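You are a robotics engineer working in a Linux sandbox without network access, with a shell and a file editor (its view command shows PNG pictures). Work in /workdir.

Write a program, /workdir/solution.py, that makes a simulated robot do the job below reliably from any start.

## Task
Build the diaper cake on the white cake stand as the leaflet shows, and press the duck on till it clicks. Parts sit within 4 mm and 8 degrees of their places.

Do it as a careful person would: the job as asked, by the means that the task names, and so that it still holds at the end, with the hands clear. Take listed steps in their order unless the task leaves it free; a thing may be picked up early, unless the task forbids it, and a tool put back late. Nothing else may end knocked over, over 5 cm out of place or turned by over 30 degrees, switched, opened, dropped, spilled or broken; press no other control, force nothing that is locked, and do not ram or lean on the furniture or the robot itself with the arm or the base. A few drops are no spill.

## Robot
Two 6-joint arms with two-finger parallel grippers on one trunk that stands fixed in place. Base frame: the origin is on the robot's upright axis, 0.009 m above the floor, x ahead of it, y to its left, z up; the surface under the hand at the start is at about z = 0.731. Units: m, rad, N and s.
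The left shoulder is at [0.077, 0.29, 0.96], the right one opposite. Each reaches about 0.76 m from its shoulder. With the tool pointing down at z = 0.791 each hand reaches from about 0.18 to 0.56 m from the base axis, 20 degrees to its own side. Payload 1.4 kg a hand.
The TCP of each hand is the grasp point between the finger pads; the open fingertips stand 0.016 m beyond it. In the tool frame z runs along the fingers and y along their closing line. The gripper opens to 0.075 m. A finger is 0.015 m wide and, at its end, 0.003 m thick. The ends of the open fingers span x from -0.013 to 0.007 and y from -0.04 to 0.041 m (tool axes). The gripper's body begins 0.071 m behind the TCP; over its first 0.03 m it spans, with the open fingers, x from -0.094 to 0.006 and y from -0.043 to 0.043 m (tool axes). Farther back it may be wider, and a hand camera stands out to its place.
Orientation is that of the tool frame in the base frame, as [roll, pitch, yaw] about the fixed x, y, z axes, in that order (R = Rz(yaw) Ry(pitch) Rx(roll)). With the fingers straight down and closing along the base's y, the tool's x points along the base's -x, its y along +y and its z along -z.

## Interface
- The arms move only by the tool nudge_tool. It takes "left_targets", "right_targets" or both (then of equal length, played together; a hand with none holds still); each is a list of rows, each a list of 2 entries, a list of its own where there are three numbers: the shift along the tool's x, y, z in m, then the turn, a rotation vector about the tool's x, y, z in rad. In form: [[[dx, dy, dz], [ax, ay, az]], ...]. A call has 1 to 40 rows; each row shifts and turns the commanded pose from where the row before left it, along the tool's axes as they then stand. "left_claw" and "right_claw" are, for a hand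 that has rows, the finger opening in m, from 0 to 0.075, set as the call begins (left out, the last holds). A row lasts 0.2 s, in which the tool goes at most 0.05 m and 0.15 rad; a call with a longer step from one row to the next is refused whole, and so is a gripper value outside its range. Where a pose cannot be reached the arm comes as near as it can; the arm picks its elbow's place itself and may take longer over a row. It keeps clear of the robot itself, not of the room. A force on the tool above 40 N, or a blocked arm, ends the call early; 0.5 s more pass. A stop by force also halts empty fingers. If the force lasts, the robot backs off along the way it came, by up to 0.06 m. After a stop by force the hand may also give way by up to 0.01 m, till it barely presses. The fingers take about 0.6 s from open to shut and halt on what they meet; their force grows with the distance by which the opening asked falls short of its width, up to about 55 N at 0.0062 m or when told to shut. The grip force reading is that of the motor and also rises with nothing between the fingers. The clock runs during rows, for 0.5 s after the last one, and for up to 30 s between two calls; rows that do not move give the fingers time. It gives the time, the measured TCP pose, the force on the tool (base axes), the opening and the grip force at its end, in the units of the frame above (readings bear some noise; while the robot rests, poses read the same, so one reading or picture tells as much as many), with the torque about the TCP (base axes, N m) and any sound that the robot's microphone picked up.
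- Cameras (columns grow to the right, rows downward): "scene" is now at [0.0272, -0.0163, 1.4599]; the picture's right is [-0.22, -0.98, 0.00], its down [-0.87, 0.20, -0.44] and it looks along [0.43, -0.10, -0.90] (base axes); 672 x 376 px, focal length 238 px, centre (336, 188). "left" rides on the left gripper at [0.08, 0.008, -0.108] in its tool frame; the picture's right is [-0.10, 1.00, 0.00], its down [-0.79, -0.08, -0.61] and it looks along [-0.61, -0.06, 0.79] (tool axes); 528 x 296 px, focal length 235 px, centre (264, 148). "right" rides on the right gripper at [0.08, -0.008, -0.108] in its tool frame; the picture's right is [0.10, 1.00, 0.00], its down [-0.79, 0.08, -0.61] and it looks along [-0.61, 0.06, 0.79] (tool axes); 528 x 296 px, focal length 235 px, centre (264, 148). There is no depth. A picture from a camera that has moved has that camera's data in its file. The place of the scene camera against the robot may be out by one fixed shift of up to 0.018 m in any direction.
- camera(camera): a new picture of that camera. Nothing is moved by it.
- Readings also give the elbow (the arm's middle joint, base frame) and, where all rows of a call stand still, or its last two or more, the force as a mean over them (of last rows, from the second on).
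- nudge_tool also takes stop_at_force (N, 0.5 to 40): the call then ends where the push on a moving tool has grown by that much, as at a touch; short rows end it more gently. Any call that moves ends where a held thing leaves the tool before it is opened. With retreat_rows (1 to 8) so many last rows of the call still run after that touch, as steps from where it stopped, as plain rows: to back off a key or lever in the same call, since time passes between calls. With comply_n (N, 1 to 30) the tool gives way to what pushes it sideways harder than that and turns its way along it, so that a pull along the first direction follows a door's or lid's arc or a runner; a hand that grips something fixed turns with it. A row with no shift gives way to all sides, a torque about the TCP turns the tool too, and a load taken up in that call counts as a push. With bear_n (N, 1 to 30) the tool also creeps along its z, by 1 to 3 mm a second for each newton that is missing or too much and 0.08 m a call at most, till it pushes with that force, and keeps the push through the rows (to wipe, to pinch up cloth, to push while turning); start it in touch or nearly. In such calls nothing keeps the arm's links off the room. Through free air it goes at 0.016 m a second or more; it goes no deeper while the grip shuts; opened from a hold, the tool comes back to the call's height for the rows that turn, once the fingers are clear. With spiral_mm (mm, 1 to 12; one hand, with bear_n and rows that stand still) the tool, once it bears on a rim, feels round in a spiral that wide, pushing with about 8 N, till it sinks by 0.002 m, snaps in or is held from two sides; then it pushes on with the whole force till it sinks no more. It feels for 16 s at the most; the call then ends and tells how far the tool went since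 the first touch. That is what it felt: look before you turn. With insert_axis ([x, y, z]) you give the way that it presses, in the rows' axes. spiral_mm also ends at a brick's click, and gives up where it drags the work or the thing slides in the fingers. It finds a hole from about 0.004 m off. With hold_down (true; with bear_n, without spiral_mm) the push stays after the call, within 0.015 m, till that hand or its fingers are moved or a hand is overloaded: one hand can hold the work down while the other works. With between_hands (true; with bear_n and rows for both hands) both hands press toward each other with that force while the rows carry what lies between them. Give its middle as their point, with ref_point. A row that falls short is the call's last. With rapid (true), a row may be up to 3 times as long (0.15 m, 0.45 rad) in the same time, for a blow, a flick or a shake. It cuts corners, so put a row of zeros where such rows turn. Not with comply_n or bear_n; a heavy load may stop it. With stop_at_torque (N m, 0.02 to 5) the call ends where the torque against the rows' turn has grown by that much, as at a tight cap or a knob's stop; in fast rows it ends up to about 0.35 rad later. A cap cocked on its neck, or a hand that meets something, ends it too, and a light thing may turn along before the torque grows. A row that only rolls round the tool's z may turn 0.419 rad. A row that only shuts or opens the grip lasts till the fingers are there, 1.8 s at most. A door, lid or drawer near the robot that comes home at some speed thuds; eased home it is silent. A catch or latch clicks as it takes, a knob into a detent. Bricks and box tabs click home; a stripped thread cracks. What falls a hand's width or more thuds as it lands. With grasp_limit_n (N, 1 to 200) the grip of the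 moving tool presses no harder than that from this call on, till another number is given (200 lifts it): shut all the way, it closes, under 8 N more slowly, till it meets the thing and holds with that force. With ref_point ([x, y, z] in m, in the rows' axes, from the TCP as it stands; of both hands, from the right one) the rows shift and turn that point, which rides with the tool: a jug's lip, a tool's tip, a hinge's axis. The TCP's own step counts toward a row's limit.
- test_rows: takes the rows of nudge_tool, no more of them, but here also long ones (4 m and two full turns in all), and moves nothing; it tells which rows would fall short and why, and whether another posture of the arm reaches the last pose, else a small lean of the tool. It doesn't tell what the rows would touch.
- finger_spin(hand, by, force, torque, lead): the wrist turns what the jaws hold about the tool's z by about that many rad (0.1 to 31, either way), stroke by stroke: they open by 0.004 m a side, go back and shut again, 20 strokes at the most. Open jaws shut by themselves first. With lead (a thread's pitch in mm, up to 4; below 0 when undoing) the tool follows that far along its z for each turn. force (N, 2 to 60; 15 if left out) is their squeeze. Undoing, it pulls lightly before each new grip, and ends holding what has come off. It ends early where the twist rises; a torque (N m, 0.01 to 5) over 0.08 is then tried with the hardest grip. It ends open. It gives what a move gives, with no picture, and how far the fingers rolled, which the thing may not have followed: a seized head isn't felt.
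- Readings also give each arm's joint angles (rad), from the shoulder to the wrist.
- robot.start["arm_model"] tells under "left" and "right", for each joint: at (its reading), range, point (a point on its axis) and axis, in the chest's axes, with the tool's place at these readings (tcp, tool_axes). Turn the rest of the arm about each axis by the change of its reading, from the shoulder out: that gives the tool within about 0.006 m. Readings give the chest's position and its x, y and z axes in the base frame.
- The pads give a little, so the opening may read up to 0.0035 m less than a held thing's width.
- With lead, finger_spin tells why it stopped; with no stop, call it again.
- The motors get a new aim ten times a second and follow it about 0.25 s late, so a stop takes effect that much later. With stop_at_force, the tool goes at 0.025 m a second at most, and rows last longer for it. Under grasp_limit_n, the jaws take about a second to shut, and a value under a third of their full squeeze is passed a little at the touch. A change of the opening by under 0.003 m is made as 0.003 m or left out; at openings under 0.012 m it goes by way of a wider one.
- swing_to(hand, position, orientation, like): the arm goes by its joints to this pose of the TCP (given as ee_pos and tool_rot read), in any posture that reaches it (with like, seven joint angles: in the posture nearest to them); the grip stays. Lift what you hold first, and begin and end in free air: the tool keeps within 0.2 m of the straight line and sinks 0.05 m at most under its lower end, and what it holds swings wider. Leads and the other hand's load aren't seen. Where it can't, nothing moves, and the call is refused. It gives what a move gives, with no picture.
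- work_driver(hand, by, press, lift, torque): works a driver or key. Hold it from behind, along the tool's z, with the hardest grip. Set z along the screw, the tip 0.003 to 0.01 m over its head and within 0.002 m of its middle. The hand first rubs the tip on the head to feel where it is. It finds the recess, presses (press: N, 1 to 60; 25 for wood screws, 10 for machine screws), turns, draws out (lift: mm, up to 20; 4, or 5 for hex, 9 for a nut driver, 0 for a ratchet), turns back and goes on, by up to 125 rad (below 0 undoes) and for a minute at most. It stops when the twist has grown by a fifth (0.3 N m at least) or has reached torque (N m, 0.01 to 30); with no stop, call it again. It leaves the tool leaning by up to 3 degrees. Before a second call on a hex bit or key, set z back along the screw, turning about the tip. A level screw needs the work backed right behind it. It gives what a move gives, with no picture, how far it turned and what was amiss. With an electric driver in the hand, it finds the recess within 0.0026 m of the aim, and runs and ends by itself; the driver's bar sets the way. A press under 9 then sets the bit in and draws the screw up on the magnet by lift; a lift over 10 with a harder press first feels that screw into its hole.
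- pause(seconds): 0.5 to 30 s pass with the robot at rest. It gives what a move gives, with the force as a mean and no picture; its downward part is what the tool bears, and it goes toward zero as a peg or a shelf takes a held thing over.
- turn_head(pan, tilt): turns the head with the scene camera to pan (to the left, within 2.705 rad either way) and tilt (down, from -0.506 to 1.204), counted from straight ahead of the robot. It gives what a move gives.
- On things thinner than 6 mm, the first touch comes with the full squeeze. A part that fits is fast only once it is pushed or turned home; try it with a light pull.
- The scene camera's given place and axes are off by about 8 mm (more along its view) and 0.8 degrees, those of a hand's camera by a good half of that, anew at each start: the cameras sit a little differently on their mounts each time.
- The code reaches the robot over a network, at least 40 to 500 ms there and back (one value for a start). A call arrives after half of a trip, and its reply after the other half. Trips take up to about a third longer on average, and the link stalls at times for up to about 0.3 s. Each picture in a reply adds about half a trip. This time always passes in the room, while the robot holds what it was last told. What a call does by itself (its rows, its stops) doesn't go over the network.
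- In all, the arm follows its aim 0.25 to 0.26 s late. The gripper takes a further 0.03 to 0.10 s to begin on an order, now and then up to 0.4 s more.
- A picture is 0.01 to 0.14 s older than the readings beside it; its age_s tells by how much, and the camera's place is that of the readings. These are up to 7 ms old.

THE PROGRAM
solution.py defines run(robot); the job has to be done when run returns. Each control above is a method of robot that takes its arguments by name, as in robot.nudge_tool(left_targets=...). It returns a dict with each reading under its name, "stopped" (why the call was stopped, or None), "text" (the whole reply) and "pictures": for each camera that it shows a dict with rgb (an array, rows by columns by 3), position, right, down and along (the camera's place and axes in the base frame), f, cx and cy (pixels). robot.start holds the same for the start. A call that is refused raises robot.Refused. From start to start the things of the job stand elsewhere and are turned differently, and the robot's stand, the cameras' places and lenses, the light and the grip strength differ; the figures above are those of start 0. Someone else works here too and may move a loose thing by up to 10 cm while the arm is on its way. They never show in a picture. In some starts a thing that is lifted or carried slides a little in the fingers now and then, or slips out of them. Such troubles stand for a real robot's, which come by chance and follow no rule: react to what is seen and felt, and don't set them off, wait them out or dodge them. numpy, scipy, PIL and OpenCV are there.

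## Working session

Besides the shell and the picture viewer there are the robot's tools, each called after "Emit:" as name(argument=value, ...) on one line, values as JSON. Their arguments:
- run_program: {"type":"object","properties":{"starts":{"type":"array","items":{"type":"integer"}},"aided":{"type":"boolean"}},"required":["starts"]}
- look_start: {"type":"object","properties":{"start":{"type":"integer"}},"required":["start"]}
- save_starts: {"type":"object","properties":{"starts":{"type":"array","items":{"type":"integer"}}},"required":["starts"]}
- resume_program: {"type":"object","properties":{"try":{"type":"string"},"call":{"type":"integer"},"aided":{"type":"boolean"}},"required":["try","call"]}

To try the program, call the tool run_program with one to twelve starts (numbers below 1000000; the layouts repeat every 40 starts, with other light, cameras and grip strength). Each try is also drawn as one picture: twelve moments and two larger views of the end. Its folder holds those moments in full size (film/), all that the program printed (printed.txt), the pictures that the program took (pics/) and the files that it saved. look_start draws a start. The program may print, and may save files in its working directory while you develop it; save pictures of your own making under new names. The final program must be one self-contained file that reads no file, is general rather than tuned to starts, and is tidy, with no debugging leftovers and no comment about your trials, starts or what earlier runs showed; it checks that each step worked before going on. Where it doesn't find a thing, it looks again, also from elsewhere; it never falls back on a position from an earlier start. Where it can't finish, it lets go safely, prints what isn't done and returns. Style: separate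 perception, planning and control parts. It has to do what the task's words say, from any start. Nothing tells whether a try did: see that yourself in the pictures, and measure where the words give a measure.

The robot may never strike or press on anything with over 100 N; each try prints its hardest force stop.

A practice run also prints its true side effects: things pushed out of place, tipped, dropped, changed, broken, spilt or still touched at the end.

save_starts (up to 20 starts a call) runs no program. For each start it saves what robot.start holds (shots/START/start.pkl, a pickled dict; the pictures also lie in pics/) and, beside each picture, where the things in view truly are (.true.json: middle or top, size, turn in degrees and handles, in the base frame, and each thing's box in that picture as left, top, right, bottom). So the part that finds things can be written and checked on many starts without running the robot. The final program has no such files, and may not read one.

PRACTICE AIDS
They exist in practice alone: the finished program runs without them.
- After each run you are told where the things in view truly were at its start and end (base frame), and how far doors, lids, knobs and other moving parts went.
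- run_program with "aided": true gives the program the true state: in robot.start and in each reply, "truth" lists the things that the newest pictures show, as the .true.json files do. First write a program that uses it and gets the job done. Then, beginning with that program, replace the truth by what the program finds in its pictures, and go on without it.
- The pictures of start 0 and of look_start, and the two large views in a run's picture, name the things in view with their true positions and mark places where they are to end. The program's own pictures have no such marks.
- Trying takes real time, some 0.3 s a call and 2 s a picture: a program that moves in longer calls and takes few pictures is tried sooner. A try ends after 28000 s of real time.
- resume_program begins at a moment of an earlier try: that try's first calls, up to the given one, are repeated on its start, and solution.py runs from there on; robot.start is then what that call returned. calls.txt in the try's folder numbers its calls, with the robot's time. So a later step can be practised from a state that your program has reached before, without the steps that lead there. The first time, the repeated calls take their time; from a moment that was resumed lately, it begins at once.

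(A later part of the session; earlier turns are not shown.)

```bash
cd /workdir && cat src/p5_job.py
```

```text
# ======================================================================================
# The job
# ======================================================================================

IN_HAND = np.array([.0008, .0005, .0008, .015, .015, .015])  # how a part shifts as the fingers shut
DUCK_TWIST = 2 * DEG  # the duck also turns a little then
PRESS_FORCES = (5, 8, 11, 14, 17, 22, 28, 35)
MOST_SETBACKS = 14


class Builder:
    def __init__(self, robot):
        self.world = World(robot)
        self.arms = {side: Arm(self.world, side) for side in SIDES}
        self.seats, self.finished, self.doubted = None, [], []

    def other(self, arm):
        return next(other for other in self.arms.values() if other is not arm)

    # ---- Getting to know the scene ----

    def measure_hands(self):
        """Finds each hand camera's mount from pictures of the fingers, shut and open."""
        for side, arm in self.arms.items():
            arm.follow([[arm.model.joints[0], .1, 1.6, 1.3, 0, 0]], claw=0, rest=3)
            shots = [(self.world.picture(side), arm.model.gap)]
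            arm.send([], claw=WIDE_OPEN, rest=4)
            arm.model.mount = fit_mount(arm.model.mount, shots + [(self.world.picture(side), arm.model.gap)])
            arm.follow([park_joints(side)])

    def calibrate(self, arm):
        """Finds the arm's errors from two looks at the table."""
        swing, sign = heading(self.world.stand.middle - arm.model.shoulder[:3, 3]), SIDES[arm.side]
        for joints in ([swing + sign * .25, .1, 1.55, 1.45, 0, 0], [swing + sign * .7, .3, 1.4, 1.45, 0, sign * 1.1]):
            arm.check(arm.follow([joints], rest=1))
            self.world.look(arm.side)
        arm.park()

    def view_from(self, arm, target, **wishes):
        """Brings the arm's camera to look at the target. Tells whether that could be done."""
        return any(arm.travel(joints, claw=WIDE_OPEN, rest=1)
                   for joints in itertools.islice(viewpoints(self.world, arm.model, target, **wishes), 4))

    def park(self):
        for arm in sorted(self.arms.values(), key=lambda arm: -arm.model.tool[Z, 3]):
            try:
                arm.park()
            except Failed:
                self.other(arm).park()
                arm.glide(shift(z=.04) @ arm.model.tool, free=False)
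                arm.park()

    def take_stock(self):
        """Clears and empties the hands, and finds everything on the table anew."""
        world = self.world
        if world.room:
            self.park()
        hunches = world.survey()
        for arm in self.arms.values():
            if arm.load:
                self.set_aside(arm, arm.load)
                arm.park()
            if not arm.model.calibrated and world.stand in world.parts:
                self.calibrate(arm)
        for kind, (x, y) in hunches + [(None, spot) for spot in grid([.58, .33], [-.48, -.16, .16, .48])]:
            if any(kind in (None, part.kind) for part in world.missing):
                arm = self.arms['left' if y > 0 else 'right']
                self.other(arm).park()
                if self.view_from(arm, (x, y, 0), height=75 * DEG, distance=.32):
                    world.search(world.look(arm.side))
        if world.stand in world.missing:
            raise Failed('the cake stand is not to be seen')

    def look_at(self, part, side, height):
        """A close view of the part from about this compass direction and elevation, or None."""
        eye = part.middle + circle(.15, 0, side)
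        arm = min(self.arms.values(), key=lambda arm: length(eye - arm.model.shoulder[:3, 3]))
        self.other(arm).park()
        if self.view_from(arm, part.middle + circle(.4 * part.kind.radius, 0, side), side=side, height=height, distance=.21):
            return self.confirm(arm.side, part)
        return None

    def find_bow(self, ring):
        """Looks down on a ring from several sides until its bow stands out. A bow that is not
        seen at all is taken to be on the far side."""
        world, evidence = self.world, np.zeros(len(BOW_TURNS))
        bows = heading(ring.pose[:3, X]) + BOW + BOW_TURNS
        near = heading(-ring.middle)
        belief = -(wrap(BOW_TURNS) / (1.5 * DEG)).clip(-7, 7) ** 2 if ring.oriented else -3 * np.cos(bows - near)
        for blind, aside in np.array([(60, 10), (-60, 70), (0, -15), (130, -70), (-130, 30), (180, 90)]) * DEG:
            side, bow = near + blind, bows[(evidence + belief).argmax()]
            if ring.oriented or evidence.max() > 12:
                side = bow + np.copysign(1, wrap(near - bow)) * aside
            view = self.look_at(ring, side, 45 * DEG)
            if view:
                evidence += bow_evidence(view, (ring.kind, ring.pose), world.shapes())
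            rivals = abs(wrap(BOW_TURNS - BOW_TURNS[evidence.argmax()])) > 4.5 * DEG
            if evidence.max() > max(60, evidence[rivals].max() + 20):
                break
        best = (np.maximum(evidence, 0) + belief).argmax()
        ring.anchor = ring.anchor @ turn(Z, BOW_TURNS[best])
        ring.oriented |= evidence[best] > 25

    def confirm(self, camera, part):
        """Looks, and makes sure that this part and all others in sight are still where they were.
        A loose part that fits the view only in part is looked for anew, once."""
        view = self.world.look(camera, part)
        gone = self.world.gone(view)
        edges, share = view.support[part]
        if camera != 'scene' and edges > 40 and share < (.3 if part.seat or part in self.doubted else .72):
            gone.append(part)
            self.doubted.append(part)
        for each in gone:
            each.lose()
        if gone:
            raise Failed(f'the {gone[0].kind.name} is no longer where it was')
        return view

    def choose_seats(self):
        world, stand = self.world, self.world.stand
        for kind in (BAND, DUCK):
            if not world.of(kind):
                raise Failed(f'the {kind.name} is not to be seen')
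        self.inspect(world.of(BAND)[0])
        stand.anchor = shift(*stand.anchor[:3, 3])
        self.seats = cake_seats(stand, choose_phase(world))

    # ---- Moving one part ----

    def pick(self, arm, part, grasp):
        """Grips and lifts the part. Tells whether it is seen to be firmly held."""
        world, grip, opening = self.world, GRIPS[part.kind], opening_for(part)
        self.other(arm).park()
        if not arm.travel(arm.model.solve(pre_grasp(part.pose @ grasp)), claw=opening if part.seat else WIDE_OPEN, rest=1):
            arm.model.setbacks.append(arm.model.solve(part.pose @ grasp))
            raise Failed(f'there is no way to the {part.kind.name}')
        part.loosen(part.doubt / 10)
        for camera in ('scene', arm.side):
            self.confirm(camera, part)
        tool = arm.model.nearest(part.pose @ grasp, (0, 0, .007))
        arm.glide(shift(z=.028) @ tool, claw=opening)
        arm.settle(shift(z=.028) @ tool, .15 * (opening - grip.width))
        if arm.lower(shift(z=.028) @ tool, .028) > .007:
            raise arm.setback(f'the fingers did not get round the {part.kind.name}')
        if not part.seat:
            arm.settle(tool, .0015, upright_weight=1)
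        arm.grip(0, grip.force)
        if not grip.held[0] < arm.model.gap < grip.held[1]:
            arm.grip(opening)
            raise arm.setback(f'the {part.kind.name} is not between the fingers')
        local, seat = inverse(arm.model.tool) @ part.pose, part.seat
        centred = arm.model.tool @ shift(y=-(local @ grasp)[Y, 3]) @ local @ turn(Z, DUCK_TWIST * (part.kind is DUCK))
        part.put(centred, all_ways(.002, .08) if part.kind is DUCK else IN_HAND, arm.model)
        if part.kind in RINGS:  # it swings round till its wall lies flat on the pads
            part.loosen(all_ways(0, .06))
        part.seat, part.lost_at, part.inspected = None, None, False
        arm.glide(shift(z=max(.03, seat.approach[Z] if seat else 0)) @ arm.model.tool, free=False)
        edges, share = world.look(arm.side, part).support[part]
        return (edges < 30 or share > .55) and arm.miss(part.pose @ grasp)[Z] < .007

    def release_costs(self, arm, part, seat):
        """The turns about its axis that make no difference to the held part, and what setting it
        down costs by way of release and by turn."""
        spins = turn(Z, TURNS if part.kind in ROLLS else np.zeros(1))
        return spins, np.min([seat.rate(Space(self.world, arm.model, brush=brush), spins @ inverse(part.local), -.002) + extra
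                              for brush, extra in ((0, 0), (BRUSH, HOPELESS))], 0)

    def transfer(self, arm, part, grasp, seat):
        """Takes the part to the seat, or puts it back at once if it does not lie well in the hand."""
        origin = part.seat or Seat(part.kind, part.pose)
        firm = self.pick(arm, part, grasp)
        if origin.stand or firm and np.isfinite(self.release_costs(arm, part, seat)[1]).any():
            return self.place(arm, part, seat)
        arm.lower(arm.model.tool, (arm.model.tool - origin.pose @ grasp)[Z, 3])
        part.put(origin.pose, on_table(.004, .05))
        self.release(arm, part, origin, [arm.side])
        raise arm.setback(f'the {part.kind.name} did not lie well in the hand')

    def place(self, arm, part, seat):
        world, (spins, costs) = self.world, self.release_costs(arm, part, seat)
        if not np.isfinite(costs).any():
            raise arm.setback(f'the {part.kind.name} cannot be set down as it is held')
        release, spin = np.unravel_index(costs.argmin(), costs.shape)
        part.lost_at, planned = seat.home if seat.stand else None, part.local

        def tool_at(*offset, roomier=0):
            pose = seat.pose @ RELEASES[max(release, min(release + roomier, 3))][0] @ spins[spin]
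            hold = clear_hold(Space(world, arm.model), pose, planned, part.local)
            return arm.model.nearest(shift(*offset) @ pose @ inverse(hold), hold[:3, 3])

        if not arm.travel(arm.model.solve(tool_at(*seat.approach)), rest=1):
            arm.model.setbacks.append(arm.model.solve(tool_at(0, 0, 0)))
            raise Failed(f'there is no way to the place of the {part.kind.name}')
        cameras = [arm.side]
        if seat.stand:
            helper = self.other(arm)
            if part.kind is DUCK:
                wishes = dict(target=seat.pose[:3, 3] + [0, 0, .008], height=12 * DEG, distance=.2)
            else:
                wishes = dict(target=seat.pose[:3, 3] + [0, 0, min(seat.hover, .055) + .025], height=48 * DEG)
            helps = self.view_from(helper, work=[tool_at(*seat.approach), tool_at(0, 0, 0)], **wishes)
            cameras.append(helper.side if helps else 'scene')
            world.loosen_cake(.001)
            self.confirm('scene', world.stand)
        self.watch(part, cameras)
        try:
            if seat.stand:
                arm.settle(tool_at(*seat.approach), .002, part.local[:3, 3])
            self.insert(arm, part, seat, tool_at, cameras)
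        except Slipped:
            part.put(seat.pose)
        except Failed:
            if not world.clicked:
                for offset in ((0, 0, seat.hover), seat.approach):
                    arm.glide(tool_at(*offset), free=False)
                raise
        self.release(arm, part, seat, cameras)

    def watch(self, part, cameras):
        """Sees how the held part lies in the hand and where the cake is below it."""
        part.loosen(IN_HAND / 2)
        edges, shares = np.transpose([borne_out(self.world.look(camera, part).support, self.world.cake) for camera in cameras])
        if edges.sum() > 150 and edges @ shares < .35 * edges.sum():
            raise Failed('the cake is no longer where it was')

    def insert(self, arm, part, seat, tool_at, cameras):
        """Lowers the held part into its seat, and begins again if it catches or arrives askew.
        A roll that has caught leans further outward the next time."""
        pegged, catches = part.kind in PEGGED, 0
        for attempt in range(4):
            tool_at = functools.partial(tool_at, roomier=catches * (part.kind in ROLLS))
            arm.glide(tool_at(0, 0, seat.hover), .012, rest=1)
            if seat.stand:
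                self.watch(part, cameras)
            arm.settle(tool_at(0, 0, seat.hover), seat.precision, part.local[:3, 3])
            short = arm.lower(tool_at(0, 0, seat.hover), seat.hover)
            if not seat.stand:
                return
            if short > .003 and pegged and not self.world.clicked:
                sunk = arm.feel_round(min(short - .002, .0035))
                height = part.pose[Z, 3] - seat.pose[Z, 3] + .004
                short = arm.lower(tool_at(0, 0, height), height) if sunk else short
            self.world.loosen_cake(.001 if short < .004 else .003, .0005)
            high = .006 + .002 * attempt if part.kind in ROLLS else .004
            catches += short > .004
            if short < high or self.world.clicked:
                self.watch(part, cameras)
                off = arm.miss(tool_at(0, 0, 0), part.local[:3, 3])
                centred = pegged or length(off[:2]) < seat.precision + .001 * (1 + attempt)
                if off[Z] < high and centred or self.world.clicked:
                    return
        raise arm.setback(f'the {part.kind.name} does not go down into its place')

    def release(self, arm, part, seat, cameras):
        """Opens the fingers as far as there is room, draws back and sees how the part has come to rest."""
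        world, grip = self.world, GRIPS[part.kind]
        space = Space(world, arm.model, without=[part])
        way_up = arm.model.solve(shift(z=np.array([0, .015, .03])) @ arm.model.tool)
        spare = np.arange(.003, .0121, .001)
        room = np.array([space.clearance(way_up, grip.width + 2 * each).min() for each in spare])
        level = turn(Z, heading((part.pose @ inverse(seat.pose))[:3, X])) @ seat.pose
        part.seat = seat.home if seat.stand else None
        level[:3, 3] = np.r_[(seat if part.seat and part.kind in PEGGED else part).pose[:2, 3], seat.pose[Z, 3]]
        part.put(level)
        part.loosen(part.doubt / 5 + on_table(.001))
        part.placings += bool(seat.stand)
        arm.grip(grip.width + 2 * spare[np.argmax(np.minimum(spare, 2 * room + .002))])
        arm.glide(shift(z=.025) @ arm.model.tool, .004)
        arm.glide(pre_grasp(shift(z=-.025) @ arm.model.tool), rest=1)
        world.loosen_cake(.0005, .0005)
        edges, shares = np.transpose([world.look(camera, part).support[part] for camera in cameras])
        if edges.sum() > 30 and (shares * (edges >= 10)).max() < .35:
            part.lose()
            raise Failed(f'the {part.kind.name} has not stayed as it was let go')

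    def set_aside(self, arm, part):
        """Sets a held part down on a free spot of the table."""
        space, spots = Space(self.world, arm.model), Transfers(self.world, part).free_spots()
        if not spots:
            raise Failed(f'there is no room for the {part.kind.name} on the table')
        rests = turn(Z, TURNS) @ resting(part)
        costs = np.array([Seat(part.kind, shift(*spot)).rate(space, rests @ inverse(part.local), -.002)[0] for spot in spots])
        spot, way = np.unravel_index(costs.argmin(), costs.shape)
        self.place(arm, part, Seat(part.kind, shift(*spots[spot]) @ rests[way]))

    def draw_nearer(self, part):
        """Rakes a part that is too far to grasp toward the robot. Tells whether there was a way."""
        cost, side, tool, stroke = plan_rake(self.world, part)
        arm, middle = self.arms[side], part.middle
        self.other(arm).park()
        if not np.isfinite(cost) or not arm.travel(arm.model.solve(shift(z=.04) @ tool), claw=0, rest=1):
            return False
        self.confirm(side, part)
        tool = shift(*part.middle - middle) @ tool
        arm.settle(shift(z=.04) @ tool, .002)
        low = shift(z=0 if part.kind in RINGS else -.018) @ tool
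        arm.glide(low, .004, free=False)
        arm.glide(shift(*stroke) @ low, .003, start=low, free=False)
        arm.glide(shift(*-stroke / 8 + [0, 0, .05]) @ arm.model.tool, free=False)
        part.put(shift(*stroke / 2) @ part.pose)
        arm.park()
        part.lose()
        self.take_stock()
        return True

    def move(self, parts, seats):
        """Makes the first move of the best way of bringing one of the parts to one of the seats.
        Tells whether there was a way."""
        for directly, brush in ((len(parts) > 1, 0), (False, 0), (False, BRUSH)):
            plans = [(*Transfers(self.world, part, brush=brush).plan(seats, directly), part) for part in parts]
            cost, side, grasp, target, part = min(plans, key=lambda plan: plan[0])
            if np.isfinite(cost):
                self.transfer(self.arms[side], part, grasp, target)
                return True
        return False

    # ---- The leaflet's steps ----

    def turn_round(self, ring):
        """Brings a ring whose bow is hidden nearer, and turns it. Tells whether there was a way."""
        spots = sorted(Transfers(self.world, ring).free_spots(), key=lambda spot: length(spot - [.33, 0]))
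        turns = turn(Z, heading(ring.pose[:3, X]) + np.array([90, 135, -135, -90]) * DEG)
        return bool(spots) and self.move([ring], [Seat(ring.kind, shift(*spot) @ each) for spot in spots[:3] for each in turns])

    def make_room(self, pose, others):
        """Takes the nearest roll among these parts away from the pose. Tells whether there was a way."""
        for part in sorted(others, key=lambda part: length(part.middle - pose[:3, 3])):
            if part.kind in ROLLS and ROLL_RADIUS < length((part.pose - pose)[:2, 3]) < .2:
                spots = [spot for spot in Transfers(self.world, part).free_spots() if length(spot - pose[:2, 3]) > .2]
                if spots and self.move([part], [Seat(part.kind, shift(*spot)) for spot in spots]):
                    return True
        return False

    def correct(self, seated):
        """Sets a part anew that does not sit well, if need be after taking its neighbours out.
        Tells whether anything was moved."""
        crowded = len(seated) > 3 and len(seated) == seated[0].kind.count  # then a new grasp disturbs the others
        astray = [part for part in seated if part.seat.misfit(part) > min(.5 + .12 * (part.placings + crowded), 1)]
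        return (any(self.move([part], [part.seat]) for part in astray)
                or any(self.make_room(part.pose, seated) for part in astray if part.seat.misfit(part) > .8))

    def advance(self, loose, seated, seats):
        """Makes one move toward filling the next free seat. Tells whether there was a way."""
        order = ring_order(self.world, seats)[1] if len(seats) > 1 else [0]
        if any(self.move(loose, [seats[i]]) for i in order):
            return True
        if seats[order[0]].hemmed_in(self.world):
            return self.make_room(seats[order[0]].pose, seated)
        bystanders = [part for part in self.world.parts if not part.seat]
        return any(map(self.draw_nearer, loose)) or any(self.make_room(part.pose, bystanders) for part in loose)

    def fill(self, kind, seats):
        """Fills the seats of one step."""
        world = self.world
        for count in range(4 * len(seats) + 10):
            if len(world.of(kind)) < kind.count and all(part.seat for part in world.of(kind)):
                self.take_stock()
            seated = [part for part in world.of(kind) if part.seat]
            loose = [part for part in world.of(kind) if not part.seat]
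            for part in seated + loose:
                if not part.inspected:
                    self.inspect(part)
            if world.clicked:
                return
            if count < 2 and any(not part.oriented and self.turn_round(part) for part in loose) or self.correct(seated):
                continue
            if len(seated) == len(seats):
                return
            if not loose:
                raise Failed(f'a {kind.name} is not to be seen')
            if not self.advance(loose, seated, seats):
                raise Failed(f'no hand can bring the {kind.name} to its place')
        raise Failed(f'the {kind.name} does not stay in its place')

    def inspect(self, part):
        """Finds out which way a part faces, where that matters, and looks over a full ring of rolls."""
        if part.kind in RINGS:
            self.find_bow(part)
        if part.kind is BAND and part.seat:
            self.follow_band(part)
        if part.kind in ROLLS and sum(bool(each.seat) for each in self.world.of(part.kind)) == part.kind.count:
            self.world.loosen_cake(.0005, .0012)
            self.look_at(part, heading(part.middle - self.world.stand.middle), 72 * DEG)
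        if part.kind is DUCK and part.seat:
            part.loosen(on_table(0, .12))
            for height, aside in ((50, 0), (70, 180)):
                self.look_at(part, heading(part.pose[:3, X]) + aside * DEG, height * DEG)
        part.inspected = True

    def follow_band(self, band):
        """The stand is round, so the band's bow sets the cake's front: the plan is turned to it."""
        stand, off = self.world.stand, heading((inverse(band.seat.pose) @ band.pose)[:3, X])
        if abs(off) < ALLOWED_TURN / 2:
            stand.anchor = stand.anchor @ turn(Z, off)

    def press_duck(self):
        """Lays the shut fingers across the duck's back and presses until it clicks."""
        world, duck = self.world, self.world.of(DUCK)[0]
        cost, side, press = plan_press(world, duck.pose)
        arm, helper = self.arms[side], self.other(self.arms[side])
        above = shift(z=.035) @ duck.pose @ press
        helper.park()
        if not np.isfinite(cost) or not arm.travel(arm.model.solve(above), rest=1):
            raise Failed('there is no way to press on the duck')
        arm.grip(0)
        helps = self.view_from(helper, duck.pose[:3, 3], height=25 * DEG, work=[above, duck.pose @ press])
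        cameras = [side, helper.side if helps else 'scene']
        for camera in cameras:
            self.confirm(camera, duck)
        above = shift(z=.024) @ duck.pose @ press
        arm.glide(above)
        arm.settle(above, .001, BLADE)
        if arm.lower(above, .027) < .012:
            arm.push_down(BLADE, PRESS_FORCES)
        arm.glide(shift(z=.035) @ arm.model.tool, free=False, rest=1)
        world.loosen_cake(.002)
        duck.loosen([0, 0, .003, 0, 0, .05])
        if not world.clicked:
            for camera in cameras:
                self.confirm(camera, duck)
            duck.inspected = False
            raise arm.setback('the duck has not clicked')

    def work(self):
        """Goes on from wherever the job stands."""
        if not self.world.clicked:
            self.take_stock()
            if not self.seats:
                self.choose_seats()
            for kind, seats in self.seats.items():
                if kind not in self.finished or kind is DUCK:
                    self.fill(kind, seats)
                    self.finished.append(kind)
        if not self.world.clicked:
            self.press_duck()
        self.park()

    def let_go(self):
        """Sets down what the hands hold, if need be on whatever is below, and clears them."""
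        for arm in self.arms.values():
            self.persist(lambda: arm.load and self.set_aside(arm, arm.load), 3)
            if arm.load:
                arm.lower(arm.model.tool, arm.load.pose[Z, 3])
                arm.load.lose()
                arm.grip(WIDE_OPEN)
        self.park()

    def undone(self):
        """What the cake still lacks."""
        for kind in (BAND, DIAPER, TIER, TERRY, DUCK):
            placed = sum(bool(part.seat) and part.oriented and part.seat.misfit(part) <= 1 for part in self.world.of(kind))
            if placed < kind.count:
                yield f'{kind.name}: {kind.count - placed} of {kind.count} not in place'
        if not self.world.clicked:
            yield 'the duck has not clicked'

    def persist(self, action, tries):
        """Tries the action again after each setback. Tells whether it came to its end."""
        for _ in range(tries):
            try:
                action()
                return True
            except Exception as failure:  # a refused call, too: whatever it was, the scene is looked at anew
                print('Setback:', failure)
        return False

    def build(self):
        if not (self.persist(self.measure_hands, 2) and self.persist(self.work, MOST_SETBACKS)):
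            self.persist(self.let_go, 3)
        undone = list(self.undone())
        print('Not done: ' + '; '.join(undone) if undone else 'The cake is built and the duck has clicked.')


def run(robot):
    Builder(robot).build()
```

```bash
cd /workdir && python ov.py 26 97 2 1.7 718 719 731 732
```

```text
(no output)
```

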